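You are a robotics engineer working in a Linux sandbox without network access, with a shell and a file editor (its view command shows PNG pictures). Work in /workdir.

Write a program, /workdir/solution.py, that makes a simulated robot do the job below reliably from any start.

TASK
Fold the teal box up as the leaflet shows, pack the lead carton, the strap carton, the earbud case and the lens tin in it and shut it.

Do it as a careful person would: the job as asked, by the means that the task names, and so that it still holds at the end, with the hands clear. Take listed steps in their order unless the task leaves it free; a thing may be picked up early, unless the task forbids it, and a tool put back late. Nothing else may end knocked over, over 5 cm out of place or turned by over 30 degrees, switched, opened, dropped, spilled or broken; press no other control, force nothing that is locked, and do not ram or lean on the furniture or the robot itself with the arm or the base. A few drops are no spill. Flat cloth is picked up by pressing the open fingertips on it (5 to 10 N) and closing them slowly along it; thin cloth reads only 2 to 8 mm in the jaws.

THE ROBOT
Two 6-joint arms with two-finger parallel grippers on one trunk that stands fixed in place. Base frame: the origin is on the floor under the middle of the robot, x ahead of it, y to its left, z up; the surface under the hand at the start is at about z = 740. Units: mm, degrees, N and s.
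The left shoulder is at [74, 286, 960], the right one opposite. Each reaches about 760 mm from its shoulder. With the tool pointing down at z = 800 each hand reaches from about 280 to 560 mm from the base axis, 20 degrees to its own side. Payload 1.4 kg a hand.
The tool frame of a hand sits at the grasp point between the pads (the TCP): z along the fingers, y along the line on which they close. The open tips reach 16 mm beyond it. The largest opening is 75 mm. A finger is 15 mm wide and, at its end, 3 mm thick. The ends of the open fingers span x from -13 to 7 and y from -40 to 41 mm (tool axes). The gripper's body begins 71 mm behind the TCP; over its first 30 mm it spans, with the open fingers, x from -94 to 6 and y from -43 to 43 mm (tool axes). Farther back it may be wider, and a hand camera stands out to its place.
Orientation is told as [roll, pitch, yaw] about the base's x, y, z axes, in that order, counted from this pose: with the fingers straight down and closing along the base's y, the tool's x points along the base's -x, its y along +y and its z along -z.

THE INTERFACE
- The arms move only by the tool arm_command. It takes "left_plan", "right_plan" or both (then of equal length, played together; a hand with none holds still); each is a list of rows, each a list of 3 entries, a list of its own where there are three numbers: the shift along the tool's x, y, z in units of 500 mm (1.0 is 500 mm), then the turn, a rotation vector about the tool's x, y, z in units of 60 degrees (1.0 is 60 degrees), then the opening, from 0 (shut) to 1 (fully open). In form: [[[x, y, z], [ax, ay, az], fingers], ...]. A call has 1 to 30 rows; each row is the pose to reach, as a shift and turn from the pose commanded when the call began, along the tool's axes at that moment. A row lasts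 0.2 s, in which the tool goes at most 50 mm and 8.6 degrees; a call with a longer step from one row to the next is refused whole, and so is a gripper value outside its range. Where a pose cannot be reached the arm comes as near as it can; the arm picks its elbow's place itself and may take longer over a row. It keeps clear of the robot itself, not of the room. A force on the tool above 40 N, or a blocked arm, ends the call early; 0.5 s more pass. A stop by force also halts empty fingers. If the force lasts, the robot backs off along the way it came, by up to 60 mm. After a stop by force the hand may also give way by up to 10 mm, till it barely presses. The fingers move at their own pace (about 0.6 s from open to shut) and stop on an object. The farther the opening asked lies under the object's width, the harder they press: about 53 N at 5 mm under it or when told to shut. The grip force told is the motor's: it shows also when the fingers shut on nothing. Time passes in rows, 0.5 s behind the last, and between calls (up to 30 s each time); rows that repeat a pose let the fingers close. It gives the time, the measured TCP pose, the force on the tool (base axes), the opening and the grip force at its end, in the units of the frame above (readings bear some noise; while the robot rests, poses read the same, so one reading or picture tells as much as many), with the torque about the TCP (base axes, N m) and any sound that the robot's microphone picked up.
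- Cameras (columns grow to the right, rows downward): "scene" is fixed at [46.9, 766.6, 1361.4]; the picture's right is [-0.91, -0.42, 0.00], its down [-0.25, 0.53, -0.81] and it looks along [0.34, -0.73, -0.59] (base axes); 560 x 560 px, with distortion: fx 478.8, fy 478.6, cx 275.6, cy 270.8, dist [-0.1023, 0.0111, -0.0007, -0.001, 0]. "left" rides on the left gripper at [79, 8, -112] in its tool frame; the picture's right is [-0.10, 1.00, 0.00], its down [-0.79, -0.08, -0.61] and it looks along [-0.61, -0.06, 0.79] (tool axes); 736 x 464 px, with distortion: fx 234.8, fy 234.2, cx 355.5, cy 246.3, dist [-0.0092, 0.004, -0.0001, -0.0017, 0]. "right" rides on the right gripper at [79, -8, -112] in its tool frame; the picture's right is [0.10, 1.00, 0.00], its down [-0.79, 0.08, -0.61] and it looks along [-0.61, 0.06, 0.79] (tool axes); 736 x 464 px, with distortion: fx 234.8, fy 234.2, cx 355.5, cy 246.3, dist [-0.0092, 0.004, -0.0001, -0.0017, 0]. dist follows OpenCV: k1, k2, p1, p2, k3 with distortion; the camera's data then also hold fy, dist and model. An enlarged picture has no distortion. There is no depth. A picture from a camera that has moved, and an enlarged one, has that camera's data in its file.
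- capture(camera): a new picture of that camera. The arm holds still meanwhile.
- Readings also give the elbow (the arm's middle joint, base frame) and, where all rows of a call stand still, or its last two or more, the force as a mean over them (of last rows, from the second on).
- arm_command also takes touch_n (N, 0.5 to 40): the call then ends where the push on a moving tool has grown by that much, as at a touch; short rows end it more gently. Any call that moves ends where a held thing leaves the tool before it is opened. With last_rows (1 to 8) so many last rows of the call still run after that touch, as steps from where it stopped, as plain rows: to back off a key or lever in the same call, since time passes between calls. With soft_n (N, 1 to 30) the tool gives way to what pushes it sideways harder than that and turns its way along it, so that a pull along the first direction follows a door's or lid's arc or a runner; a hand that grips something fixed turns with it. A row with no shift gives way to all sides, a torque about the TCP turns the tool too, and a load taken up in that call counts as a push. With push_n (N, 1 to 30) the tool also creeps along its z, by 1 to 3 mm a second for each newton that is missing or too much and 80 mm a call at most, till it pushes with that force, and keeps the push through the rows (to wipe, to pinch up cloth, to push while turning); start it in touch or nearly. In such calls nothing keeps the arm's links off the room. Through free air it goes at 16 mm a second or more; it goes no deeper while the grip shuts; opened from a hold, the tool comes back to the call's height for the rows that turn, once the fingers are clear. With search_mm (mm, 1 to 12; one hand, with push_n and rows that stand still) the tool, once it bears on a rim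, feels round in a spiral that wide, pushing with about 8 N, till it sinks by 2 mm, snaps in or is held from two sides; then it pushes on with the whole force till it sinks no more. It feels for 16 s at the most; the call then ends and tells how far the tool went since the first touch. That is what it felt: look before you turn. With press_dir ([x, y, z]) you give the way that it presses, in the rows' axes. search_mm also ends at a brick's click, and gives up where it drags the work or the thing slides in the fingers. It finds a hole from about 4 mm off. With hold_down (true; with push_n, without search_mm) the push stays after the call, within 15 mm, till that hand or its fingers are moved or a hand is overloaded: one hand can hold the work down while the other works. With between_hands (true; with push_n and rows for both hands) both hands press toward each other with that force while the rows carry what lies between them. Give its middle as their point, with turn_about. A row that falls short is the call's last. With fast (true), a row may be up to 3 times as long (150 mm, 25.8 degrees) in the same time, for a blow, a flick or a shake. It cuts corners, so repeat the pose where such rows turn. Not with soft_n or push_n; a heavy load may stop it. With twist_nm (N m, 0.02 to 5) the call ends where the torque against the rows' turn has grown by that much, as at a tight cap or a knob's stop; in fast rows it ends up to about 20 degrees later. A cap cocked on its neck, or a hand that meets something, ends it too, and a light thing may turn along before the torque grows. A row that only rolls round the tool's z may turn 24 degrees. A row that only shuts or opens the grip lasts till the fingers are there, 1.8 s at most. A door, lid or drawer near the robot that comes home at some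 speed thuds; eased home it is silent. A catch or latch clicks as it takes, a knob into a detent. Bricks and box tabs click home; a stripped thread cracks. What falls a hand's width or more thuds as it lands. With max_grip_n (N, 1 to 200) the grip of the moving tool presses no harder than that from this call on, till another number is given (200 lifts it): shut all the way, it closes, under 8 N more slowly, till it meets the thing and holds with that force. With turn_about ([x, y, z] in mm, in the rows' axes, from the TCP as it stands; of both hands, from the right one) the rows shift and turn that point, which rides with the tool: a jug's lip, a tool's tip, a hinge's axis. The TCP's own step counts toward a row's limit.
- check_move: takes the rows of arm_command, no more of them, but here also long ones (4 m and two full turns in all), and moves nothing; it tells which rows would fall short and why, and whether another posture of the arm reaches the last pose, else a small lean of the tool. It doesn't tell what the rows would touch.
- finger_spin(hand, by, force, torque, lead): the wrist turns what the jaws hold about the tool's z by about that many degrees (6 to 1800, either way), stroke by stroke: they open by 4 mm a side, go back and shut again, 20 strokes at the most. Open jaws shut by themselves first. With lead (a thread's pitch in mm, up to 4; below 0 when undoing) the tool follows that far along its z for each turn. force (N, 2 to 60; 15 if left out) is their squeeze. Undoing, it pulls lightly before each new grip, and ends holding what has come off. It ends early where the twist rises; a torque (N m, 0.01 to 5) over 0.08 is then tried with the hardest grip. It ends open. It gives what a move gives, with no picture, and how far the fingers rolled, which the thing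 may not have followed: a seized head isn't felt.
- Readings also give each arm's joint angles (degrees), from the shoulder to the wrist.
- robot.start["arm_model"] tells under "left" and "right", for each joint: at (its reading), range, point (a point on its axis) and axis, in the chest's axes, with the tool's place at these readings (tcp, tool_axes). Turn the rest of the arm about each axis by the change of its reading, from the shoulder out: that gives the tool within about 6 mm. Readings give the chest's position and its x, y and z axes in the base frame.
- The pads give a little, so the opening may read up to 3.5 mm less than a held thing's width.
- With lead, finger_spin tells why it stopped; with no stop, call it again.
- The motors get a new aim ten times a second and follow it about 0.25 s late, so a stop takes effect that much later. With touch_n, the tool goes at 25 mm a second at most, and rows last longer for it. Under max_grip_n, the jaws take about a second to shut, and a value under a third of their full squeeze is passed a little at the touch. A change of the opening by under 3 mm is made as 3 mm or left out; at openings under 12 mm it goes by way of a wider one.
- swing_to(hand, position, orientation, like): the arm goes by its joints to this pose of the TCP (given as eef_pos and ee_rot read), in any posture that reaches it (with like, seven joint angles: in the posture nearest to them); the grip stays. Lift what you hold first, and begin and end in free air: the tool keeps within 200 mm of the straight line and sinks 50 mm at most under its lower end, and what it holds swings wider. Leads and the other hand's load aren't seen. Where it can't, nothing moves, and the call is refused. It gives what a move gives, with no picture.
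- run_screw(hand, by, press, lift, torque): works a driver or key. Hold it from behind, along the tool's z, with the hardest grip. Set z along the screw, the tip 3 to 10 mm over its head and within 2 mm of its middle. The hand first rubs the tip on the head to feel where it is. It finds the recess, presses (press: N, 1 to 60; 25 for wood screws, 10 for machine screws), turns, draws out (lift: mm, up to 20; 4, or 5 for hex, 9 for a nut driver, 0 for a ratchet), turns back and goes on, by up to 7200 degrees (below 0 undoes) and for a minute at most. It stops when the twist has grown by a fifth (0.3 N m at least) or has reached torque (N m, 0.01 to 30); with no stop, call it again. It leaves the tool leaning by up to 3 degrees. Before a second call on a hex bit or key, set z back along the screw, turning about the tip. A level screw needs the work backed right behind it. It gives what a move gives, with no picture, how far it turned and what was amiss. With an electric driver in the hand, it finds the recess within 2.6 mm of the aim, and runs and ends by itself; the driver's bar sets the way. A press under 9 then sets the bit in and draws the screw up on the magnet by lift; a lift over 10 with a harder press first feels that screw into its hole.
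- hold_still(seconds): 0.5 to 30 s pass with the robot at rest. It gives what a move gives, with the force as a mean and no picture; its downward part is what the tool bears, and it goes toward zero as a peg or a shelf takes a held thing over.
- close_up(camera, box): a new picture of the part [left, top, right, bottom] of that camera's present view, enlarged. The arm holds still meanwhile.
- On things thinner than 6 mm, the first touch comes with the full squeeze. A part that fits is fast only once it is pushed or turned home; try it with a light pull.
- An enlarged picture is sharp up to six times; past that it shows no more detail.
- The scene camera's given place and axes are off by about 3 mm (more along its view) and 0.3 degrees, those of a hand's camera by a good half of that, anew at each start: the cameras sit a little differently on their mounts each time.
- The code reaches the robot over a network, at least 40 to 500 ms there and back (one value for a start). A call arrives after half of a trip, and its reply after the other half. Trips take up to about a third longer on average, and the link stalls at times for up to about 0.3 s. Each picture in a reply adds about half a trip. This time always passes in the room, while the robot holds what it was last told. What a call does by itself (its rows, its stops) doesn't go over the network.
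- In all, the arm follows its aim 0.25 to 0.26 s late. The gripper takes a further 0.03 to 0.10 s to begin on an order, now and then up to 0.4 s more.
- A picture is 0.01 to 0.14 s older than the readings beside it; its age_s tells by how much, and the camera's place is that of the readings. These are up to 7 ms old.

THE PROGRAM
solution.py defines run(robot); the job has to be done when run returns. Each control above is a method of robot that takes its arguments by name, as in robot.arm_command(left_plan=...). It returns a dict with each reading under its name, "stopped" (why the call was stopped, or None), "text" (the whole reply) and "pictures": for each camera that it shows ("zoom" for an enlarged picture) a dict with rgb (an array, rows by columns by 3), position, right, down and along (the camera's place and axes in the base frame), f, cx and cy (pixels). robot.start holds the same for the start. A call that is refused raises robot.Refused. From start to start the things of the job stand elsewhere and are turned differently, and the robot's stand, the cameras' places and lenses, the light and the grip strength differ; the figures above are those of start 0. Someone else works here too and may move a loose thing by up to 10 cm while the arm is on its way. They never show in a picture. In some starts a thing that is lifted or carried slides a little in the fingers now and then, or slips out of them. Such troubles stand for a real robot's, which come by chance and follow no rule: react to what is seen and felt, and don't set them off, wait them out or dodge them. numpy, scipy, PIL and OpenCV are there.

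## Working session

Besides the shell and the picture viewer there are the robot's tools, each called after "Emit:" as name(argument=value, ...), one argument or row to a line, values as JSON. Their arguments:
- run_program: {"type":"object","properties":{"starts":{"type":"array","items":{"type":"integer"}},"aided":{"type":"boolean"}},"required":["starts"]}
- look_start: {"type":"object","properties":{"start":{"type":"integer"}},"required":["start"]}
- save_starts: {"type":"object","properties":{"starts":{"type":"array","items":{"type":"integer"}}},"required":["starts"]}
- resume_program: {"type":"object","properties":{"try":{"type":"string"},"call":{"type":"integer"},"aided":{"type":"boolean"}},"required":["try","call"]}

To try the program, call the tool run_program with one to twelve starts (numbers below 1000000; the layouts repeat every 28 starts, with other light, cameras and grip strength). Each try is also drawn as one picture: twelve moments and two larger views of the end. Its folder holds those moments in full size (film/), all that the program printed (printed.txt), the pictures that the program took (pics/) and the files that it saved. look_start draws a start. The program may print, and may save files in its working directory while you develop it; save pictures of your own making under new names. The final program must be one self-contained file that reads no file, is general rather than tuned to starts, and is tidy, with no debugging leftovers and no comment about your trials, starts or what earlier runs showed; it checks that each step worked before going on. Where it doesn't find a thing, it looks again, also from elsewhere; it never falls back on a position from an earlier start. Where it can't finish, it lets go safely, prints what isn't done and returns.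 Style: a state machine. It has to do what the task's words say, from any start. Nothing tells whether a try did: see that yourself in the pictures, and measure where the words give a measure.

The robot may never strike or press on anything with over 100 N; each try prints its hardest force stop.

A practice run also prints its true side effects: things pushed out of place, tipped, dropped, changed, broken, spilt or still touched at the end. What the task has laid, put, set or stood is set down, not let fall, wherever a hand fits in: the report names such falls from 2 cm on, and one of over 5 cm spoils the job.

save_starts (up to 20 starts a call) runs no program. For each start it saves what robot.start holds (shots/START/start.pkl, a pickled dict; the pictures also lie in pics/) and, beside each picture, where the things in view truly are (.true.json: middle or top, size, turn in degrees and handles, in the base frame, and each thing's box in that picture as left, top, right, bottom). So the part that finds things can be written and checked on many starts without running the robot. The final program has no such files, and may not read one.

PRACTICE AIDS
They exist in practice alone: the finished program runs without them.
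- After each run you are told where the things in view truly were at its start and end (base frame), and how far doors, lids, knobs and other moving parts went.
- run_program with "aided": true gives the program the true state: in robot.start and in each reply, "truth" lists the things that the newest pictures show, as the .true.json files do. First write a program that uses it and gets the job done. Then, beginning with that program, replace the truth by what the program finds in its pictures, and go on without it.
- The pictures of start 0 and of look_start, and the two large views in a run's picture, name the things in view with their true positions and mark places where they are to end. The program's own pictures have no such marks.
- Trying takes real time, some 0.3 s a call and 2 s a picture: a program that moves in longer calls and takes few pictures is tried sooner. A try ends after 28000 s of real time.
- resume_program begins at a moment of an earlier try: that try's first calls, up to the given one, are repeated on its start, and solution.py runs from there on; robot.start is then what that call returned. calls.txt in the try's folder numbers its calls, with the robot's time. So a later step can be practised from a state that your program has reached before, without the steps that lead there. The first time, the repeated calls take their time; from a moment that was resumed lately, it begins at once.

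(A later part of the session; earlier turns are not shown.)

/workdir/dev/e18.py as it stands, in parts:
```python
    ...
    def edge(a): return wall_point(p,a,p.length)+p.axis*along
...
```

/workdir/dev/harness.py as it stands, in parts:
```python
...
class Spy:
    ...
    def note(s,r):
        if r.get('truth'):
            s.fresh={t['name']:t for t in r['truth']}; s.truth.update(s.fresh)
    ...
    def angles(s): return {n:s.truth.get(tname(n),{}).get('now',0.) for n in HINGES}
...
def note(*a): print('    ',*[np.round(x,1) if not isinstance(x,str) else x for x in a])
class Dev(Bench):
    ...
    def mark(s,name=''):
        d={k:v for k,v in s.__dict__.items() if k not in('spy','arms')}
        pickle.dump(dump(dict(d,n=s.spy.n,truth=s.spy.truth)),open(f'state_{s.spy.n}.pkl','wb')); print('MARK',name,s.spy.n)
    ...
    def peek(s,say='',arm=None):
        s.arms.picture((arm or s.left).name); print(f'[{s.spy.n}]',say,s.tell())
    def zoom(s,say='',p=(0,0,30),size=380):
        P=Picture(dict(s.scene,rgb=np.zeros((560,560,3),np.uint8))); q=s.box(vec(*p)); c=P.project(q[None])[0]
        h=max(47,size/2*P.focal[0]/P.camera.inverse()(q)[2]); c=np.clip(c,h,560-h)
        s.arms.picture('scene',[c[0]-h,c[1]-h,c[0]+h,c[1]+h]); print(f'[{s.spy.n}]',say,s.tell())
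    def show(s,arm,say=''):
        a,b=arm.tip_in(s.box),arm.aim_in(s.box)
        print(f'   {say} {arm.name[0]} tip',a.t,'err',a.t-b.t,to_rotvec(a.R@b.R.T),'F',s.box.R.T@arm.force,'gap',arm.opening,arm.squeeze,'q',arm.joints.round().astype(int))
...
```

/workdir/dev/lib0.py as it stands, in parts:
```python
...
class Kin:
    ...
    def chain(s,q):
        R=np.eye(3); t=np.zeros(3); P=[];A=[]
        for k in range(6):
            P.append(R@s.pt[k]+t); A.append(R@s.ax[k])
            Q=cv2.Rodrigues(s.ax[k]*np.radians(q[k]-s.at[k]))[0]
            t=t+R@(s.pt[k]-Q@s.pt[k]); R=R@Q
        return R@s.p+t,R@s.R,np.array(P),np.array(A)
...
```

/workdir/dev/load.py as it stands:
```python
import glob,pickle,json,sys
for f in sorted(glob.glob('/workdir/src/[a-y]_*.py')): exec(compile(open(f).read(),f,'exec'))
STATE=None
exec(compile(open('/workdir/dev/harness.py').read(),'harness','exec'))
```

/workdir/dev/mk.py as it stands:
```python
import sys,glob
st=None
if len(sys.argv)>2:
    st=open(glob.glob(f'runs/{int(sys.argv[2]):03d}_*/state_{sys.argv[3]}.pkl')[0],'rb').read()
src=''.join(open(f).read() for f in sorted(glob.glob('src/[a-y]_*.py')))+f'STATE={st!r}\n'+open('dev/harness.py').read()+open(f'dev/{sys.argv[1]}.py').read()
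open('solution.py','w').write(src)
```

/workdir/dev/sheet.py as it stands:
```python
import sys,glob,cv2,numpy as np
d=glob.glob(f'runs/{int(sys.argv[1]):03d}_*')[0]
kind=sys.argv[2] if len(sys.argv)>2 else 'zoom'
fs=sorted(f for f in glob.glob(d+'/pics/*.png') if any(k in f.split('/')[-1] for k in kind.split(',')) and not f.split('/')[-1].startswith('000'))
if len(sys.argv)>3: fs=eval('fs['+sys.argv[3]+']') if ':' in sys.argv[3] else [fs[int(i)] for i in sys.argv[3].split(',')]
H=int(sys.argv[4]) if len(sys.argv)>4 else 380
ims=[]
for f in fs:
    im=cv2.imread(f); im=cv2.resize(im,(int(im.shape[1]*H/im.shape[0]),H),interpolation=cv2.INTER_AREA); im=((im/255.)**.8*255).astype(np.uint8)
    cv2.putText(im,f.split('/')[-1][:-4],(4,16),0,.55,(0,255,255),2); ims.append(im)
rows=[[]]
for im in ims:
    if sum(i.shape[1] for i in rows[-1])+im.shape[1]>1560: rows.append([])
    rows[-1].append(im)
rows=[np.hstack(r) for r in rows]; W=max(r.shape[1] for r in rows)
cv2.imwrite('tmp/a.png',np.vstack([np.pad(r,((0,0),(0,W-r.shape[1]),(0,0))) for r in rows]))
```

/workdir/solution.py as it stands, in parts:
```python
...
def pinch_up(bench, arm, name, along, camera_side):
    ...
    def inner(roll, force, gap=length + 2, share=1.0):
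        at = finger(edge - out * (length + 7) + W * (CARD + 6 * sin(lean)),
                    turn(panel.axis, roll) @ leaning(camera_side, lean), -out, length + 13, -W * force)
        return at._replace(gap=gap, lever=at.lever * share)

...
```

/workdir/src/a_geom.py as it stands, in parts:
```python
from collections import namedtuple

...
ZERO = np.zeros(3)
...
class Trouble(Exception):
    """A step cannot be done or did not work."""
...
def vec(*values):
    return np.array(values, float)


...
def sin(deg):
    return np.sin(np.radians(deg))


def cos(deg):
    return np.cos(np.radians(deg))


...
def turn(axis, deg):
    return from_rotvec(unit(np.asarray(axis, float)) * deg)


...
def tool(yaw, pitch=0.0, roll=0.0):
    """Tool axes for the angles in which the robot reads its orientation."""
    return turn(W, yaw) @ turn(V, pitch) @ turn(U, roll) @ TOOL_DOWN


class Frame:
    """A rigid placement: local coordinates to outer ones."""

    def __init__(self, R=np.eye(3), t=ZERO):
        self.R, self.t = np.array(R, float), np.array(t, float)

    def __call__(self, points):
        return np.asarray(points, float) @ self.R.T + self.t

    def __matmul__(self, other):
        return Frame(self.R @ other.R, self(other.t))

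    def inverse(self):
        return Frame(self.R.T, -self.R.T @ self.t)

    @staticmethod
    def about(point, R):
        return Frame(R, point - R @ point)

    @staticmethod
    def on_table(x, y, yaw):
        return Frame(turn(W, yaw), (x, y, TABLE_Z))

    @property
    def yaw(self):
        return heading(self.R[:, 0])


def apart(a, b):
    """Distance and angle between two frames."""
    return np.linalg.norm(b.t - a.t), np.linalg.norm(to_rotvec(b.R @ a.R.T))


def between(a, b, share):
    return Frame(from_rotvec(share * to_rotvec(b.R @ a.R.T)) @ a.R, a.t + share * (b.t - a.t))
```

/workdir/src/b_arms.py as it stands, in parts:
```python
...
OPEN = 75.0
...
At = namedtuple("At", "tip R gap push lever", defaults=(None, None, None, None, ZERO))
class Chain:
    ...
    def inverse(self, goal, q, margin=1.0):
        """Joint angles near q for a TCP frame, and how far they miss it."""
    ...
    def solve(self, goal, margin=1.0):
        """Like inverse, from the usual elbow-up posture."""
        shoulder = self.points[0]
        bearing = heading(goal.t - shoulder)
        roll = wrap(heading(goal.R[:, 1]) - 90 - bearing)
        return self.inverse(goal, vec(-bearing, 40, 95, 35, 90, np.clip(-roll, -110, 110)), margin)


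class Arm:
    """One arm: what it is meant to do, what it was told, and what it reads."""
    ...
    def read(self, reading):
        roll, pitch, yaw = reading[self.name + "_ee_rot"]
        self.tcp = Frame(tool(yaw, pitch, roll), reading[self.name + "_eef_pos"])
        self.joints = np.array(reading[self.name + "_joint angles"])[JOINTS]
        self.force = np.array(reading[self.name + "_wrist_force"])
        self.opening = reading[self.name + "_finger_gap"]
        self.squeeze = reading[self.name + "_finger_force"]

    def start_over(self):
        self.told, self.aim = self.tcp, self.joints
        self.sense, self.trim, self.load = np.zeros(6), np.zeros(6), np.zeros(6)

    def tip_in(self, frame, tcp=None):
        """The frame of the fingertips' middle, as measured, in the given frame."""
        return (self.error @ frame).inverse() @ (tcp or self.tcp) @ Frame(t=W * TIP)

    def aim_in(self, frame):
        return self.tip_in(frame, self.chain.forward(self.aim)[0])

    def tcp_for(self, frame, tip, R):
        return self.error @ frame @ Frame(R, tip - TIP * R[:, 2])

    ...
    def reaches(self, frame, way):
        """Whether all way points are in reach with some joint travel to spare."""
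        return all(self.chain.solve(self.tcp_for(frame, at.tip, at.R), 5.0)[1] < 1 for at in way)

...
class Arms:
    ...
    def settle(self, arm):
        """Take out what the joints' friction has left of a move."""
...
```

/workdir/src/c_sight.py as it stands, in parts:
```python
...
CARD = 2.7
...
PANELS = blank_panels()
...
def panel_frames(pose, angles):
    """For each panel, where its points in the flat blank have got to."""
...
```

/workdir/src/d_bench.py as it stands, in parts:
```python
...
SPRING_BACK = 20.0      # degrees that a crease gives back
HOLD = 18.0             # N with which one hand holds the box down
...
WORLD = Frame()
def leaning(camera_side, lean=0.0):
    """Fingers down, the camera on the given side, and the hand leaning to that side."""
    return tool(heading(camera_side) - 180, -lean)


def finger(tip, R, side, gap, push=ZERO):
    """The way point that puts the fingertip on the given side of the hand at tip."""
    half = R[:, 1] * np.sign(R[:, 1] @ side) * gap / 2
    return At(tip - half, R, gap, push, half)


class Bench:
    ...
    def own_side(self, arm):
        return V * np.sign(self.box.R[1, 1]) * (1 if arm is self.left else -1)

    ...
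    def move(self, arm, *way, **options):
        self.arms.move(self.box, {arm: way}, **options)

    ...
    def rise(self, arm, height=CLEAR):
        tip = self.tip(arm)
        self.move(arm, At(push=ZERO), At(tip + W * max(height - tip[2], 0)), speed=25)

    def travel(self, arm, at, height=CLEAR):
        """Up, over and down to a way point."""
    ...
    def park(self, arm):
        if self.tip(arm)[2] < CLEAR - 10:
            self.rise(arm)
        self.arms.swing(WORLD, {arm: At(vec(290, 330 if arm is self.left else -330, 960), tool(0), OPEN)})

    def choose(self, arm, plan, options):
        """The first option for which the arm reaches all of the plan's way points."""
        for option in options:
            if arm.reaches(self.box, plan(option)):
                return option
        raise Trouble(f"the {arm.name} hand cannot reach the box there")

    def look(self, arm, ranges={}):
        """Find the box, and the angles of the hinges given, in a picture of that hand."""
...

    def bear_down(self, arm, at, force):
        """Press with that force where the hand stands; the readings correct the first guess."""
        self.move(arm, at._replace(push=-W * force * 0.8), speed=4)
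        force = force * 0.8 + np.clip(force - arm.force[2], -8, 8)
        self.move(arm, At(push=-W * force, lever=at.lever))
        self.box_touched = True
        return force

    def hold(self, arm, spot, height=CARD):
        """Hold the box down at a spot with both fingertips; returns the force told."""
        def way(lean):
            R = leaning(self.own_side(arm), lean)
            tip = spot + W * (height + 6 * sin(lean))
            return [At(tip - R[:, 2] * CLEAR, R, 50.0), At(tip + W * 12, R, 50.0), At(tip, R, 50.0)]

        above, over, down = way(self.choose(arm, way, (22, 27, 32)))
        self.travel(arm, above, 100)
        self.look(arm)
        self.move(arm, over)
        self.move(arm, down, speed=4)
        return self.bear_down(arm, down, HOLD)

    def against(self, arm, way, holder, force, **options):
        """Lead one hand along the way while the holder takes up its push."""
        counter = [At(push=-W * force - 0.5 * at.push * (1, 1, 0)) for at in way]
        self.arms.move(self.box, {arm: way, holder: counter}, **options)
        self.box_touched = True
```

```bash
cd /workdir; cat > dev/t8.py <<'E'
exec(open('dev/load.py').read())
st=pickle.load(open('shots/26/start.pkl','rb'))
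L,R=Arm('left',st),Arm('right',st)
def ik(arm,tip,Rm):
    best=None
    g=arm.tcp_for(WORLD,vec(*tip)+W*740,Rm)
    q,m=arm.chain.solve(g,3)
    if m>1:
        rs=np.random.RandomState(0)
        for _ in range(8):
            q2,m2=arm.chain.inverse(g,vec(q[0],30,100,rs.uniform(-80,80),rs.uniform(20,160),rs.uniform(-110,110)),3)
            if m2<m: q,m=q2,m2
    return (str(q.round().astype(int)) if m<1 else f'X{m:.0f}')
print('flap, left; lean toward +y positive')
cam=-U
for tip,lean in(((370,345,0),55),((370,107,215),0),((370,107,200),-30),((370,170,190),-50),((370,170,180),-70),((370,170,170),-90),((370,120,185),-110)):
    print(tip,lean,*[ik(L,tip,turn(U,-lean)@turn(V,-pl)@leaning(cam)) for pl in (20,30,45,60)])
print('front, right; lean toward -y positive')
for tip,lean in(((400,-80,0),55),((400,-20,0),-30),((400,35,85),0),((400,45,85),-20),((400,50,75),-40),((400,55,65),-60),((400,55,55),-90)):
    print(tip,lean,*[ik(R,tip,turn(U,lean)@turn(V,-pl)@leaning(cam)) for pl in (20,30,45,60)])
print('wings, left')
for tip in((290,115,150),(510,115,150),(320,90,150),(480,90,150)):
  for pl in (0,20,40):
    print(tip,pl,*[ik(L,tip,tool(y,-pl)) for y in (0,-45,-90,-115,45,90,115)])
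E
python3 dev/t8.py
```

```text
flap, left; lean toward +y positive
(370, 345, 0) 55 [-34  51 108  37  34 -32] [-37  46 121  16  30 -23] [-40  44 140 -28  26  -1] [-41  58 153 -84  29  26]
(370, 107, 215) 0 [ 34  12  93  58 101  32] [ 37   4 104  47 107  33] [ 42  -5 120  29 118  33] [ 48 -12 135   7 130  29]
(370, 107, 200) -30 [ 45  33  73  81 125  41] [ 48  25  86  68 131  39] [ 52  14 105  47 141  33] [ 56   5 124  18 149  20]
(370, 170, 190) -50 X7 [ 46  29  92  73 145  39] [ 50  16 112  46 153  25] [ 53   5 135   6 157   0]
(370, 170, 180) -70 X172 X60 [ 53  34 102  67 165  38] [ 55  17 134  -3 168 -15]
(370, 170, 170) -90 X340 X326 X207 X23
(370, 120, 185) -110 X436 X312 X247 X215
front, right; lean toward -y positive
(400, -80, 0) 55 [ 12  46 133 -41  47  40] [ 14  47 141 -62  56  48] X21 X160
(400, -20, 0) -30 [ 49  68  55  66 124  47] [ 52  61  72  50 131  45] [ 56  53  92  26 142  39] [ 59  51 109  -7 151  25]
(400, 35, 85) 0 [ 46  44  76  46 104  45] [ 49  38  88  34 112  45] [ 54  33 103  14 125  44] [ 59  32 115 -10 138  39]
(400, 45, 85) -20 X13 [ 55  58  54  65 125  48] [ 59  48  77  42 137  45] [ 62  42  96  13 148  35]
(400, 50, 75) -40 X65 X28 [ 62  73  38  77 147  49] [ 65  57  75  37 157  33]
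(400, 55, 65) -60 X136 X102 X56 [ 66  80  39  73 165  38]
(400, 55, 55) -90 X223 X198 X110 X45
wings, left
(290, 115, 150) 0 [ 34  15 105  60  90  34] [ 40  17 102  61  90  -5] [ 45  14 106  60  90 -45] [ 47  10 110  59  90 -68] [ 31   9 112  59  90  76] X23 X118
(290, 115, 150) 20 [ 42   0 122  43 103  40] [ 38  -2 124  38  88  -6] [ 35   1 120  47  74 -53] [ 35   5 115  56  70 -80] [ 43   7 114  59 110  88] X65 X144
(290, 115, 150) 40 [ 52 -11 137  27 120  44] [ 36 -20 145  15  85  -7] [ 24  -6 131  35  54 -60] [ 22   7 117  58  50 -93] [ 55  11 113  64 129 103] X104 X178
(510, 115, 150) 0 X49 X49 X24 [ 28  55  41  84  90 -87] X27 [ 17  49  52  79  90 107] X66
(510, 115, 150) 20 [23 41 66 55 98 22] [ 21  41  66  55  82 -22] [ 20  49  52  73  71 -69] X24 [ 25  49  52  72 109  68] X63 X110
(510, 115, 150) 40 [ 27  24  99  20 107  21] [ 18  24  99  20  73 -21] [ 13  42  67  60  51 -74] X100 [ 32  42  68  60 129  73] X125 X173
(320, 90, 150) 0 [35 23 94 63 90 35] [40 25 91 64 90 -5] [ 44  22  95  63  90 -46] [ 46  18 100  61  90 -69] [ 32  17 102  61  90  77] X27 X121
(320, 90, 150) 20 [ 41   8 113  44 103  40] [ 39   6 115  39  88  -6] [ 36  10 111  48  74 -52] [ 35  14 106  57  70 -79] [ 43  15 104  60 110  87] X65 X145
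(320, 90, 150) 40 [ 50  -3 130  24 119  42] [ 37 -10 138  12  85  -6] [ 26   2 124  34  55 -58] [ 24  15 108  57  50 -91] [ 53  19 103  65 130 101] X106 X205
(480, 90, 150) 0 X31 X14 X7 [ 32  50  51  80  90 -83] [22 55 42 84 90 67] [ 22  43  63  75  90 112] X81
(480, 90, 150) 20 [28 37 73 53 99 26] [ 26  36  74  51  84 -18] [ 24  42  63  66  72 -64] [ 24  49  52  80  70 -91] [ 29  44  60  71 109  73] X80 X139
(480, 90, 150) 40 [ 32  22 102  21 110  26] [ 23  20 105  17  76 -17] [ 17  35  79  52  52 -69] X8 [ 37  40  70  63 130  79] X118 X180
```

```bash
cd /workdir; cat > src/e_folds.py <<'E'
# -------------------------------------------------------------------- folds

class Grip:
    """A hold on a panel by its two faces, given as it would be on the flat blank."""

    def __init__(self, bench, name, spot, come_from, camera_side, lean):
        self.bench, self.name = bench, name
        z = -come_from * cos(lean) - camera_side * sin(lean)
        x = camera_side * cos(lean) - come_from * sin(lean)
        self.frame = Frame(np.array([x, np.cross(z, x), z]).T, vec(*spot[:2], CARD / 2))

    def at(self, angles={}, gap=0.0, push=ZERO, back=0.0):
        """The way point for these angles of the hinges, drawn back along the fingers."""
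        frame = panel_frames(WORLD, {**self.bench.angles, **angles})[self.name] @ self.frame
        return At(frame(-W * back), frame.R, gap, push)


class Flap:
    """A panel that lies on the table, with the place on its free edge where a hand takes it."""

    def __init__(self, hinges, edge, camera_side):
        self.hinges, self.name, self.camera_side = hinges, hinges[-1], camera_side
        root = PANELS[hinges[0]]
        self.edge, self.out, self.axis = vec(*edge[:2], 0), root.outward, root.axis
        self.length = (self.edge - root.hinge) @ self.out

    def bent(self, angle):
        return dict.fromkeys(self.hinges, angle / len(self.hinges))

    def angle(self, bench):
        return sum(bench.angles[name] for name in self.hinges)

    def edge_at(self, bench, angle):
        return panel_frames(WORLD, {**bench.angles, **self.bent(angle)})[self.name](self.edge)

    def measure(self, bench, arm, low, high):
        others = self.angle(bench) - bench.angles[self.name]
        bench.look(arm, {self.name: (low - others, high - others)})
        bench.angles.update(self.bent(self.angle(bench)))
        return self.angle(bench)


def pinch_up(bench, arm, flap):
    """Raise a flap's edge: one fingertip holds the card down, the other takes the edge up."""
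    length, out = flap.length, flap.out
    wide = min(OPEN, length + 23)

    def outer(roll, gap, height=0.0, force=0.0, share=1.0):
        at = finger(flap.edge + out * 7 + W * (height + 6 * sin(lean)),
                    turn(flap.axis, roll) @ leaning(flap.camera_side, lean), out, gap, -W * force)
        return at._replace(lever=at.lever * share)

    def inner(roll, force, gap=length + 2, share=1.0):
        at = finger(flap.edge - out * (length + 7) + W * (CARD + 6 * sin(lean)),
                    turn(flap.axis, roll) @ leaning(flap.camera_side, lean), -out, length + 13, -W * force)
        return at._replace(gap=gap, lever=at.lever * share)

    for top, lean in product((38, 32, 28, 24, 20)[2 if len(flap.hinges) == 1 else 0:], (0, 6, 12, 18, 24)):
        if arm.reaches(bench.box, [outer(-3, wide, 60), outer(-7, wide), inner(top, 0)]):
            break
    bench.travel(arm, outer(-3, wide, 60))
    bench.look(arm)
    bench.move(arm, outer(-3, wide, 9))
    bench.arms.settle(arm)
    bench.bear_down(arm, outer(-3, wide, share=0), 9)
    bench.move(arm, outer(-3, length + 7, force=9, share=0), outer(-7, length + 7, force=9),
               outer(-7, length + 16, force=9), outer(-2, length + 16, force=9, share=0))
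    force = bench.bear_down(arm, inner(-2, 0, length + 16, 0.7), 24)
    bench.move(arm, *[inner(-2, force, share=0.7)] * 5, max_grip_n=13)
    note("squeeze", top, lean, arm.opening - length, arm.squeeze, arm.force)
    bench.move(arm, inner(0, force), inner(top, force), spin=2)
    note("rolled", arm.opening - length, arm.squeeze, arm.force)
    bench.move(arm, inner(top - 8, force), inner(top - 8, 8, wide), inner(top - 12, 0, wide), spin=4, max_grip_n=200)
    bench.move(arm, outer(0, wide, 70))
    bench.angles.update(flap.bent(flap.angle(bench) + 8))
    return flap.measure(bench, arm, 0, 50)


def take(bench, arm, flap, tilt, lean):
    """Close the fingers on a raised flap while rising with it, till it lies between the pads."""
    start = flap.angle(bench) - 1
    R = turn(flap.axis, -tilt) @ leaning(flap.camera_side, lean)
    down = turn(flap.axis, -tilt) @ -W
    bite = min((flap.edge_at(bench, start)[2] - 6 * sin(lean) * cos(tilt) - 0.5) / cos(tilt), 26)
    wide = min(OPEN, flap.length * cos(start + tilt) + 16)

    def at(angle, gap, force=14.0, shift=ZERO):
        tip = flap.edge_at(bench, angle) + down * bite + shift
        return finger(tip, R, flap.out, gap, -W * force)._replace(lever=ZERO)

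    bench.travel(arm, at(start, wide, 0, flap.out * 6 + W * 60))
    bench.look(arm)
    bench.move(arm, at(start, wide, 0, flap.out * 6 + W * 12))
    bench.arms.settle(arm)
    way, angle = [at(start, wide, 3, flap.out * 6), at(start, wide, 6, -flap.out * 2 * sin(tilt))], start
    for gap in np.arange(wide - 14, 11, -6):
        way.append(at(angle, gap))
        angle = max(start, np.degrees(np.arctan2(bite, gap) + np.arcsin(CARD / np.hypot(bite, gap))) - tilt)
        way.append(at(angle, gap))
    way += [at(min(angle + 8, 90 - tilt), 0.0)] * 3 + [at(90 - tilt, 0.0, 5)]
    bench.move(arm, *way, speed=4)
    bench.box_touched = True
    note("taken", bite, arm.opening, arm.squeeze, arm.force)
    bench.check_grip(arm)
    bench.angles.update(flap.bent(90 - tilt))
    return Grip(bench, flap.name, flap.edge - flap.out * bite, flap.out, flap.camera_side, lean)


def grasp(bench, arm, grip, angles={}, back=55.0, gap=36.0):
    """Come at a standing panel along the fingers, and close them on it."""
    bench.travel(arm, grip.at(angles, gap, back=back))
    bench.look(arm)
    bench.move(arm, grip.at(angles, gap, back=back - 10), grip.at(angles, gap))
    bench.arms.settle(arm)
    bench.move(arm, *[grip.at(angles)] * 3)
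    bench.box_touched = True
    bench.check_grip(arm)


def let_go(bench, arm, grip, angles, back=55.0, gap=30.0):
    """Follow the card as it springs back to these angles, open, and draw back."""
    bench.angles.update(angles)
    bench.move(arm, grip.at(), grip.at(gap=gap), grip.at(gap=gap), spin=5, speed=8)
    bench.move(arm, grip.at(gap=gap, back=back))


def side_flap(bench, name):
    panel, side = PANELS[name], bench.own_side(bench.left)
    return Flap((name,), panel.hinge + panel.outward * panel.length + side * 25, side)


def ear_grip(bench, arm, name, angle, goal):
    """A grip on an ear from above, and the angle at which the fingers can close on it."""
    ear, side = PANELS[name], PANELS[PANELS[name].parent]

    def way(option):
        ahead, camera_side, lean = option
        grip = Grip(bench, name, side.hinge + side.outward * 28 + ear.outward * 108, side.outward, camera_side, lean)
        first = angle + np.clip(goal - angle, -ahead, ahead)
        return grip, first, [grip.at({name: first}, back=55), grip.at({name: first}), grip.at({name: goal})]

    options = [(ahead, camera_side, lean) for ahead in (0, 20, 35) for lean in (0, 12, 24)
               for camera_side in (ear.outward, -ear.outward)]
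    return way(bench.choose(arm, lambda option: way(option)[2], options))[:2]
E
sed -i 's/^from collections import namedtuple/from collections import namedtuple\nfrom itertools import product/' src/a_geom.py
python3 - <<'E'
s=open('/workdir/src/d_bench.py').read()
s=s.replace('''    def bear_down(''','''    @staticmethod
    def check_grip(arm):
        if not 1.0 < arm.opening < 6.0:
            raise Trouble(f"the {arm.name} hand has not got the card between its pads")

    def bear_down(''')
s=s.replace('''    def against(''','''    def drag(self, arm, goal):
        """Slide the box over the table with two fingertips on its bottom."""
        force = self.hold(arm, self.own_side(arm) * 30, 10)
        here, self.box = arm.aim_in(self.box), goal
        self.move(arm, At(here.t, here.R), speed=12, spin=3)
        self.arms.settle(arm)
        lag = arm.tip_in(goal) @ here.inverse()
        note("drag", lag.t, lag.yaw, arm.force)
        self.box = Frame.on_table(*(goal @ lag).t[:2], (goal @ lag).yaw)
        arm.start_over()
        self.rise(arm, 90)
        self.look(arm)

    def against(''')
s=s.replace('def hold(self, arm, spot, height=CARD):','def hold(self, arm, spot, force=HOLD):').replace('(height + 6 * sin(lean))','(CARD + 6 * sin(lean))').replace('return self.bear_down(arm, down, HOLD)','return self.bear_down(arm, down, force)')
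open('/workdir/src/d_bench.py','w').write(s)
E
cat > dev/e19.py <<'E'
def side(G,name):
    L=G.left; flap=side_flap(G,name)
    for _ in range(3):
        if pinch_up(G,L,flap)>=11: break
    def way(lean):
        g=Grip(G,name,flap.edge-flap.out*10,flap.out,flap.camera_side,lean)
        return [At(flap.edge-flap.out*25+W*h,leaning(flap.camera_side,lean)) for h in (0,60)]+[g.at({name:110})]
    lean=G.choose(L,way,(0,6,12,18,24))
    grip=take(G,L,flap,0,lean)
    G.move(L,*[grip.at({name:a},push=-W*4) for a in (100,110,110)],spin=4); G.peek('twisted'); G.show(L)
    let_go(G,L,grip,{name:90}); flap.measure(G,L,50,110); G.mark()
def ear(G,arm,name):
    for _ in range(3):
        a=G.angles[name]
        if abs(a-88)<3.5: break
        goal=88+np.sign(88-a)*20
        grip,first=ear_grip(G,arm,name,a,goal)
        grasp(G,arm,grip,{name:first})
        G.move(arm,*[grip.at({name:x}) for x in np.linspace(first,goal,6)],grip.at({name:goal})); G.peek(f'twisted {first} {goal}',arm)
        let_go(G,arm,grip,{name:88}); G.look(arm,{name:(40,120)})
def run(robot):
    G=Dev(robot); G.park(G.right)
    G.drag(G.left,Frame.on_table(400,120,0)); G.peek('dragged')
    side(G,'left side'); side(G,'right side')
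    G.hold(G.left,V*105); ear(G,G.right,'left front ear'); ear(G,G.right,'right front ear'); G.rise(G.left); G.mark()
    G.hold(G.right,-V*105); ear(G,G.left,'left back ear'); ear(G,G.left,'right back ear'); G.rise(G.right); G.mark(); G.zoom()
E
python3 dev/mk.py e19
```

```text
(no output)
```

Emit:
run_program(
  starts=[26],
  aided=true,
)

```text
start 26: the program crashed; ended at 81 s after 52 calls; force stops 0; side effects: none; picture: runs/041_start26/film.png
truly, at the start (base frame, mm): teal box middle [451.0, 101.0, 741.0], turned 1.0 degrees; lead carton middle [348.0, -240.0, 750.0], turned 31.0 degrees; teal box inside top [451.0, 102.0, 743.0], turned 1.0 degrees; strap carton middle [307.0, -84.0, 748.0], turned 18.0 degrees; earbud case middle [502.0, -375.0, 750.0], turned 60.0 degrees; lens tin middle [497.0, -198.0, 749.0], turned 52.0 degrees; teal box left front ear middle [331.0, -5.0, 741.0], turned to -0.0 degrees (shut 90.0, open 0.0); teal box left side middle [328.0, 98.0, 741.0], turned to 0.0 degrees (shut 90.0, open 0.0); teal box front wall middle [454.0, -3.0, 741.0], turned to -0.0 degrees (shut 90.0, open 0.0); teal box left back ear middle [326.0, 200.0, 741.0], turned to 0.0 degrees (shut 90.0, open 0.0); teal box wall top middle [455.0, -32.0, 741.0], turned to -0.0 degrees (shut 90.0, open 0.0); teal box inner wall middle [455.0, -62.0, 741.0], turned to -0.0 degrees (shut 90.0, open 0.0); teal box back wall middle [449.0, 204.0, 741.0], turned to -0.0 degrees (shut 90.0, open 0.0); yellow lead middle [337.0, -535.0, 742.0]; small yellow plug middle [457.0, -511.0, 744.0], turned -90.0 degrees; teal box left lid wing middle [334.0, 302.0, 741.0], turned to 0.0 degrees (shut 90.0, open 0.0)
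truly, at the end (base frame, mm): teal box middle [384.0, 116.0, 742.0], turned 1.0 degrees; lead carton middle [348.0, -240.0, 750.0], turned 31.0 degrees; teal box inside top [384.0, 118.0, 743.0], turned 1.0 degrees; strap carton middle [268.0, -92.0, 748.0], turned 25.0 degrees; earbud case middle [502.0, -375.0, 750.0], turned 60.0 degrees; lens tin middle [497.0, -198.0, 749.0], turned 52.0 degrees; teal box left side middle [262.0, 113.0, 745.0], turned to 8.1 degrees (shut 90.0, open 0.0); teal box left back ear middle [259.0, 216.0, 745.0], turned to 0.3 degrees (shut 90.0, open 0.0); teal box back wall middle [382.0, 220.0, 742.0], turned to -0.0 degrees (shut 90.0, open 0.0); teal box left front ear middle [264.0, 11.0, 745.0], turned to 0.3 degrees (shut 90.0, open 0.0); teal box front wall middle [387.0, 13.0, 742.0], turned to 0.2 degrees (shut 90.0, open 0.0); teal box left lid wing middle [267.0, 318.0, 742.0], turned to 0.8 degrees (shut 90.0, open 0.0); teal box wall top middle [388.0, -17.0, 742.0], turned to 0.1 degrees (shut 90.0, open 0.0); teal box lid middle [379.0, 318.0, 741.0], turned to 0.0 degrees (shut 90.0, open 0.0); teal box inner wall middle [389.0, -46.0, 742.0], turned to 0.1 degrees (shut 90.0, open 0.0); teal box right side middle [508.0, 119.0, 742.0], turned to 0.0 degrees (shut 90.0, open 0.0)
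truly, parts that move: teal box left front ear turns from 90 (shut) to 0 (open) degrees: -0 at the start, -0 to 0.3 on the way, 0.3 at the end; teal box left side turns from 90 (shut) to 0 (open) degrees: 0 at the start, 0 to 32 on the way, 8.1 at the end; teal box front wall turns from 90 (shut) to 0 (open) degrees: -0 at the start, -0 to 0.4 on the way, 0.2 at the end; teal box left back ear turns from 90 (shut) to 0 (open) degrees: 0 at the start, 0 to 0.3 on the way, 0.3 at the end; teal box wall top turns from 90 (shut) to 0 (open) degrees: -0 at the start, -0 to 0.1 on the way, 0.1 at the end; teal box inner wall turns from 90 (shut) to 0 (open) degrees: -0 at the start, -0 to 0.1 on the way, 0.1 at the end; teal box back wall turns from 90 (shut) to 0 (open) degrees: -0 at the start, -0 to 0.2 on the way, -0 at the end; teal box left lid wing turns from 90 (shut) to 0 (open) degrees: 0 at the start, 0 to 0.8 on the way, 0.8 at the end
     drag [ 6.5 -2.7 -0.8] -0.6 [ 3.7 -1.6  2.4]
[12] dragged  [426 110 741] 1.0 
     squeeze 28 0 3.6 10.5 [ 2.   0.  22.1]
     rolled 2.3 2.3 [ 0.7 -1.6 31.1]
[28] l 194 0.89 LS=10 | true LS=11 [418 111 741] 1.0 
     squeeze 28 0 2.3 3.8 [ 2.7 -1.5 21.1]
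     rolled 0.6 0.1 [ 2.  -1.9 31.2]
[44] l 196 0.89 LS=11 | true LS=12 [410 111 741] 1.0 
     taken 8.8 0.0 38.8 [-2.6  2.1  0.9]
Traceback (most recent call last):
  File "solution.py", line 949, in run
    side(G,'left side'); side(G,'right side')
    ~~~~^^^^^^^^^^^^^^^
  File "solution.py", line 934, in side
    grip=take(G,L,flap,0,lean)
  File "solution.py", line 804, in take
    bench.check_grip(arm)
    ~~~~~~~~~~~~~~~~^^^^^
  File "solution.py", line 657, in check_grip
    raise Trouble(f"the {arm.name} hand has not got the card between its pads")
<run_path>.Trouble: the left hand has not got the card between its pads
```

```bash
cd /workdir; cut -c1-130 runs/041_start26/log.txt | sed -n '2,9p;36,48p'; python3 dev/sheet.py 41 left -2: 330
```

```text
2 l n=18 p=[447.7, 182.4, 871.0] r=[-0.3, -21.9, -88.3] F=[0.4, -0.9, 1.2] g=50.0,0.1  
4 l n=6 p=[443.5, 137.4, 773.6] r=[-2.1, -22.3, -87.8] F=[-0.1, 0.1, 1.2] g=50.0,0.2  
5 l n=3 p=[446.6, 136.4, 762.4] r=[-1.5, -22.6, -87.9] F=[0.0, -0.1, 1.5] g=50.0,0.1  
6 l n=2 p=[444.1, 137.6, 758.1] r=[-1.9, -22.3, -87.6] F=[0.9, 1.3, 11.1] g=50.0,0.0  
7 l n=1 p=[444.1, 137.5, 758.1] r=[-1.9, -22.3, -87.6] F=[-0.3, 2.2, 10.4] g=50.0,0.1  
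8 l n=5 p=[406.5, 150.8, 759.8] r=[1.1, -23.6, -90.2] F=[4.0, -0.9, 3.4] g=49.8,0.1  
9 l n=2 p=[402.7, 154.0, 759.6] r=[0.3, -22.8, -90.1] F=[3.7, -1.6, 2.4] g=50.0,0.0  
10 l n=5 p=[395.5, 159.8, 840.1] r=[-2.7, -20.7, -89.2] F=[0.0, 0.9, -1.5] g=50.0,0.1  
42 l n=8 p=[281.2, 144.7, 772.9] r=[-20.3, 2.8, -89.3] F=[2.4, -1.8, 3.4] g=75.0,0.2  
43 l n=3 p=[281.4, 144.3, 827.5] r=[-5.2, 2.7, -89.1] F=[2.1, -0.5, 0.3] g=75.0,0.1  
45 l n=4 p=[288.3, 141.4, 876.2] r=[-4.4, 3.0, -88.9] F=[0.1, -0.6, -1.3] g=75.0,0.2  
46 l n=1 p=[274.9, 144.3, 877.1] r=[-5.0, 3.6, -89.1] F=[3.3, -2.0, 0.1] g=67.0,0.1  
47 l n=3 p=[266.2, 150.5, 818.2] r=[-5.9, 4.5, -89.2] F=[0.5, -0.2, 1.2] g=67.0,0.1  
49 l n=3 p=[259.3, 152.4, 768.8] r=[-6.1, 4.3, -88.9] F=[0.5, 0.4, 1.6] g=67.0,0.1  
50 l n=3 p=[281.2, 135.3, 766.0] r=[-1.6, 0.2, -89.3] F=[0.2, -0.7, -0.1] g=67.0,0.1  
51 l n=30 p=[252.9, 151.8, 776.5] r=[-7.3, 3.6, -89.8] F=[0.0, -0.4, -1.5] g=0.0,39.2  
52 l n=9 p=[285.8, 149.8, 792.1] r=[-6.4, 3.4, -89.8] F=[-2.6, 2.1, 0.9] g=0.0,38.8  
```

View /workdir/tmp/a.png

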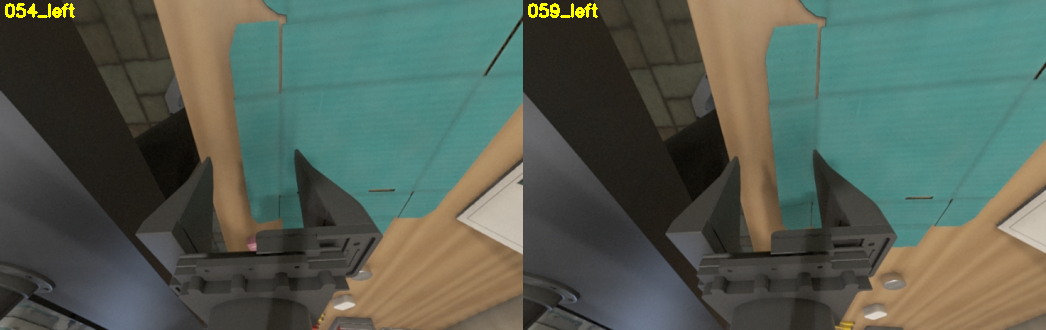

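```bash
cd /workdir; python3 - <<'E'
s=open('/workdir/src/d_bench.py').read()
a=s.index('    def drag('); b=s.index('    def against(')
s=s[:a]+'''    def drag(self, arm, goal):
        """Slide the box over the table with two fingertips on its bottom."""
        force = self.hold(arm, self.own_side(arm) * 30, 16)
        start, aim, felt = self.box, arm.aim_in(self.box), arm.tip_in(self.box)
        shift, swing = apart(start, goal)
        count = int(max(shift / 40, swing / 12)) + 1
        for share in np.arange(1, count + 1) / count:
            self.box = between(start, goal, share)
            pull = self.box.R.T @ (goal.t - start.t) / max(shift, 30) * 4
            self.move(arm, At(aim.t, aim.R, push=pull - W * force), speed=12, spin=3)
            force += np.clip(16 - arm.force[2], -6, 6) * 0.7
            note("drag", arm.force, force)
        reached = goal @ arm.tip_in(goal) @ felt.inverse()
        self.box = Frame.on_table(*reached.t[:2], reached.yaw)
        self.move(arm, At(aim.t, aim.R, push=ZERO))
        self.rise(arm, 90)
        self.look(arm)

'''+s[b:]
open('/workdir/src/d_bench.py','w').write(s)
s=open('/workdir/src/e_folds.py').read()
a=s.index('def pinch_up('); b=s.index('def take(')
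s=s[:a]+'''def pinch_up(bench, arm, flap):
    """Raise a flap's edge: one fingertip holds the card down, the other takes the edge up."""
    length, out = flap.length, flap.out
    wide = min(OPEN, length + 23)

    def outer(roll, gap, height=0.0, force=0.0, share=1.0):
        at = finger(flap.edge + out * 7 + W * (height + 6 * sin(lean)),
                    turn(flap.axis, roll) @ leaning(flap.camera_side, lean), out, gap, -W * force)
        return at._replace(lever=at.lever * share)

    def inner(roll, force, gap=length - 8, share=1.0):
        tip = flap.edge - out * (span - 7) + W * (CARD + 6 * sin(lean) + 3 * sin(max(roll, 0)))
        at = finger(tip, turn(flap.axis, roll) @ leaning(flap.camera_side, lean), -out, span, -W * force)
        return at._replace(gap=gap, lever=at.lever * share)

    span = length + 16
    for top, lean in product((44, 38, 32, 28, 24, 20), (0, 6, 12, 18, 24)):
        if arm.reaches(bench.box, [outer(-3, wide, 60), outer(-7, wide), inner(top, 0)]):
            break
    bench.travel(arm, outer(-3, wide, 60))
    bench.look(arm)
    bench.move(arm, outer(-3, wide, 9))
    bench.arms.settle(arm)
    bench.bear_down(arm, outer(-3, wide, share=0), 9)
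    bench.move(arm, outer(-3, length + 7, force=9, share=0), outer(-7, length + 7, force=9),
               outer(-7, span, force=9), outer(-2, span, force=9, share=0))
    force = bench.bear_down(arm, inner(-2, 0, span, 0.7), 23)
    bench.move(arm, *[inner(-2, force, share=0.7)] * 4, inner(0, force), inner(5, force), spin=2, max_grip_n=9)
    note("squeeze", top, lean, arm.opening - length, arm.squeeze, arm.force)
    span = arm.opening
    if span > length - 4:
        bench.move(arm, inner(7, force), inner(top, force), spin=2, max_grip_n=15)
        note("rolled", arm.opening - length, arm.squeeze, arm.force)
        bench.move(arm, inner(top - 12, force), spin=4)
    bench.move(arm, At(gap=wide, push=-W * 8), At(push=ZERO), max_grip_n=200)
    bench.move(arm, At(bench.tip(arm) + out * 8 + W * 25), outer(0, wide, 70))
    bench.angles.update(flap.bent(max(top - SPRING_BACK * len(flap.hinges), 8)))
    return flap.measure(bench, arm, 0, 50)


'''+s[b:]
open('/workdir/src/e_folds.py','w').write(s)
s=open('/workdir/dev/e19.py').read()
s=s.replace("""    def way(lean):
        g=Grip(G,name,flap.edge-flap.out*10,flap.out,flap.camera_side,lean)
        return [At(flap.edge-flap.out*25+W*h,leaning(flap.camera_side,lean)) for h in (0,60)]+[g.at({name:110})]
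    lean=G.choose(L,way,(0,6,12,18,24))
    grip=take(G,L,flap,0,lean)
""","""    G.mark()
    def way(o):
        tilt,lean=o
        g=Grip(G,name,flap.edge-flap.out*10,flap.out,flap.camera_side,lean)
        return [At(flap.edge-flap.out*25+W*h,turn(flap.axis,-tilt)@leaning(flap.camera_side,lean)) for h in (0,70)]+[g.at({name:110})]
    o=G.choose(L,way,product((30,15,0),(0,6,12,18,24))); print(o)
    grip=take(G,L,flap,*o)
""")
open('/workdir/dev/e19.py','w').write(s)
E
python3 dev/mk.py e19
```

```text
(no output)
```

Emit:
run_program(
  starts=[26],
  aided=true,
)

```text
start 26: the program crashed; ended at 60 s after 37 calls; force stops 1, the hardest at 40 N; side effects: none; picture: runs/042_start26/film.png
truly, at the start (base frame, mm): teal box middle [451.0, 101.0, 741.0], turned 1.0 degrees; lead carton middle [348.0, -240.0, 750.0], turned 31.0 degrees; teal box inside top [451.0, 102.0, 743.0], turned 1.0 degrees; strap carton middle [307.0, -84.0, 748.0], turned 18.0 degrees; earbud case middle [502.0, -375.0, 750.0], turned 60.0 degrees; lens tin middle [497.0, -198.0, 749.0], turned 52.0 degrees; teal box left front ear middle [331.0, -5.0, 741.0], turned to -0.0 degrees (shut 90.0, open 0.0); teal box left side middle [328.0, 98.0, 741.0], turned to 0.0 degrees (shut 90.0, open 0.0); teal box front wall middle [454.0, -3.0, 741.0], turned to -0.0 degrees (shut 90.0, open 0.0); teal box left back ear middle [326.0, 200.0, 741.0], turned to 0.0 degrees (shut 90.0, open 0.0); teal box wall top middle [455.0, -32.0, 741.0], turned to -0.0 degrees (shut 90.0, open 0.0); teal box inner wall middle [455.0, -62.0, 741.0], turned to -0.0 degrees (shut 90.0, open 0.0); teal box back wall middle [449.0, 204.0, 741.0], turned to -0.0 degrees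 (shut 90.0, open 0.0); yellow lead middle [337.0, -535.0, 742.0]; small yellow plug middle [457.0, -511.0, 744.0], turned -90.0 degrees; teal box left lid wing middle [334.0, 302.0, 741.0], turned to 0.0 degrees (shut 90.0, open 0.0)
truly, at the end (base frame, mm): teal box middle [412.0, 113.0, 741.0], turned 1.0 degrees; lead carton middle [348.0, -240.0, 750.0], turned 31.0 degrees; teal box inside top [412.0, 115.0, 743.0], turned 1.0 degrees; strap carton middle [290.0, -87.0, 748.0], turned 19.0 degrees; earbud case middle [502.0, -375.0, 750.0], turned 60.0 degrees; lens tin middle [497.0, -198.0, 749.0], turned 52.0 degrees; teal box left side middle [290.0, 110.0, 749.0], turned to 15.3 degrees (shut 90.0, open 0.0); teal box left back ear middle [288.0, 213.0, 749.0], turned to 0.2 degrees (shut 90.0, open 0.0); teal box left front ear middle [292.0, 8.0, 749.0], turned to -0.0 degrees (shut 90.0, open 0.0); teal box back wall middle [410.0, 216.0, 742.0], turned to 0.0 degrees (shut 90.0, open 0.0); teal box left lid wing middle [295.0, 315.0, 742.0], turned to 0.1 degrees (shut 90.0, open 0.0); teal box front wall middle [414.0, 10.0, 742.0], turned to 0.4 degrees (shut 90.0, open 0.0); teal box wall top middle [415.0, -20.0, 742.0], turned to 0.1 degrees (shut 90.0, open 0.0); teal box lid middle [407.0, 314.0, 742.0], turned to -0.0 degrees (shut 90.0, open 0.0); teal box inner wall middle [416.0, -49.0, 742.0], turned to 0.0 degrees (shut 90.0, open 0.0); teal box right side middle [535.0, 116.0, 742.0], turned to 0.4 degrees (shut 90.0, open 0.0)
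truly, parts that move: teal box left front ear turns from 90 (shut) to 0 (open) degrees: -0 at the start, -0 to -0 on the way, -0 at the end; teal box left side turns from 90 (shut) to 0 (open) degrees: 0 at the start, 0 to 46.2 on the way, 15.3 at the end; teal box front wall turns from 90 (shut) to 0 (open) degrees: -0 at the start, -0 to 0.4 on the way, 0.4 at the end; teal box left back ear turns from 90 (shut) to 0 (open) degrees: 0 at the start, 0 to 0.2 on the way, 0.2 at the end; teal box wall top turns from 90 (shut) to 0 (open) degrees: -0 at the start, -0 to 0.1 on the way, 0.1 at the end; teal box inner wall turns from 90 (shut) to 0 (open) degrees: -0 at the start, -0 to -0 on the way, 0 at the end; teal box back wall turns from 90 (shut) to 0 (open) degrees: -0 at the start, -0 to 0.2 on the way, 0 at the end; teal box left lid wing turns from 90 (shut) to 0 (open) degrees: 0 at the start, 0 to 0.1 on the way, 0.1 at the end
     drag [ 5.7 -1.9 10.5] 18.2
     drag [ 5.2 -2.2 12.1] 20.9
[13] dragged  [415 113 741] 1.0 
     squeeze 44 12 9.9 12.9 [-1.6 -0.9 25.6]
     rolled -3.1 14.6 [-2.3  0.9 25.4]
[30] l 203 0.91 LS=15 | true LS=15 [411 114 741] 1.0 
MARK  30
(30, 0)
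Traceback (most recent call last):
  File "solution.py", line 960, in run
    side(G,'left side'); side(G,'right side')
    ~~~~^^^^^^^^^^^^^^^
  File "solution.py", line 945, in side
    grip=take(G,L,flap,*o)
  File "solution.py", line 810, in take
    bench.move(arm, *way, speed=4)
    ~~~~~~~~~~^^^^^^^^^^^^^^^^^^^^
  File "solution.py", line 612, in move
    self.arms.move(self.box, {arm: way}, **options)
    ~~~~~~~~~~~~~~^^^^^^^^^^^^^^^^^^^^^^^^^^^^^^^^^
  File "solution.py", line 259, in move
    self.play({arm: arm.along(frame, own, counts) for arm, own in stations.items()}, **options)
    ~~~~~~~~~^^^^^^^^^^^^^^^^^^^^^^^^^^^^^^^^^^^^^^^^^^^^^^^^^^^^^^^^^^^^^^^^^^^^^^^^^^^^^^^^^^
  File "solution.py", line 290, in play
    raise Trouble(f"a move ended early: {reply['stopped'] or why[0]}")
<run_path>.Trouble: a move ended early: stopped in row 7 (left hand): the force on the tool passed its limit at 40 N (the readings are from after the stop); the commanded pose is now the measured one
```

```bash
cd /workdir; cut -c1-130 runs/042_start26/log.txt | tail -14; python3 - <<'E'
import cv2,numpy as np,glob
fs=sorted(glob.glob('/workdir/runs/042_start26/fit_*.jpg'))[-1:]
im=cv2.imread(fs[0]); f=sorted(glob.glob('/workdir/runs/042_start26/film/*'))[-1]; b=cv2.imread(f); print(f,b.shape)
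im=cv2.resize(im,(920,580)); b=cv2.resize(b,(int(b.shape[1]*580/b.shape[0]),580))
cv2.imwrite('/workdir/tmp/a.png',np.hstack([im,b]))
E
```

```text
22 l n=4 p=[289.7, 147.8, 757.3] r=[1.2, -10.6, -89.2] F=[0.8, 2.2, 9.4] g=67.8,0.1  
23 l n=2 p=[288.1, 147.9, 756.8] r=[0.2, -10.7, -89.6] F=[3.3, 0.6, 14.2] g=67.8,0.1  
24 l n=2 p=[285.2, 150.3, 755.4] r=[-0.4, -10.3, -89.4] F=[3.3, 0.4, 23.8] g=67.5,0.1  
25 l n=8 p=[289.3, 149.3, 759.3] r=[-6.5, -9.3, -88.2] F=[-1.6, -0.9, 25.6] g=61.8,12.9  
26 l n=20 p=[307.1, 146.6, 774.4] r=[-45.3, -7.3, -81.3] F=[-2.3, 0.9, 25.4] g=48.8,14.6  
27 l n=3 p=[298.5, 146.4, 772.0] r=[-33.6, -9.1, -83.0] F=[2.8, 0.1, 22.9] g=48.5,13.7  
28 l n=6 p=[288.1, 146.1, 782.0] r=[-36.1, -8.2, -81.5] F=[1.5, -1.0, 2.0] g=74.8,0.0  
29 l n=8 p=[290.1, 144.3, 827.1] r=[-2.2, -11.9, -88.8] F=[2.0, -1.1, 0.1] g=75.0,0.0  
31 l n=3 p=[303.0, 138.7, 879.3] r=[0.5, -12.9, -89.0] F=[-0.3, -0.3, -0.6] g=75.0,0.0  
32 l n=6 p=[273.9, 139.2, 873.7] r=[27.1, -0.4, -89.6] F=[1.9, -2.7, -0.8] g=53.0,0.0  
33 l n=3 p=[272.9, 143.5, 826.1] r=[27.8, 1.0, -88.6] F=[0.7, 0.2, 2.5] g=53.0,0.1  
35 l n=3 p=[271.2, 145.4, 775.5] r=[27.9, 1.5, -88.6] F=[1.2, 0.2, 0.8] g=53.0,0.1  
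36 l n=2 p=[279.6, 134.0, 778.6] r=[29.5, -0.4, -89.1] F=[-1.1, 1.6, 1.9] g=53.0,0.1  
37 l n=28 p=[274.4, 143.4, 765.1] r=[27.6, 2.1, -89.8] F=[0.5, -0.8, 0.3] g=46.2,0.2 stopped in row 7 (left hand): the force on th
/workdir/runs/042_start26/film/11_60s.png (400, 640, 3)
```

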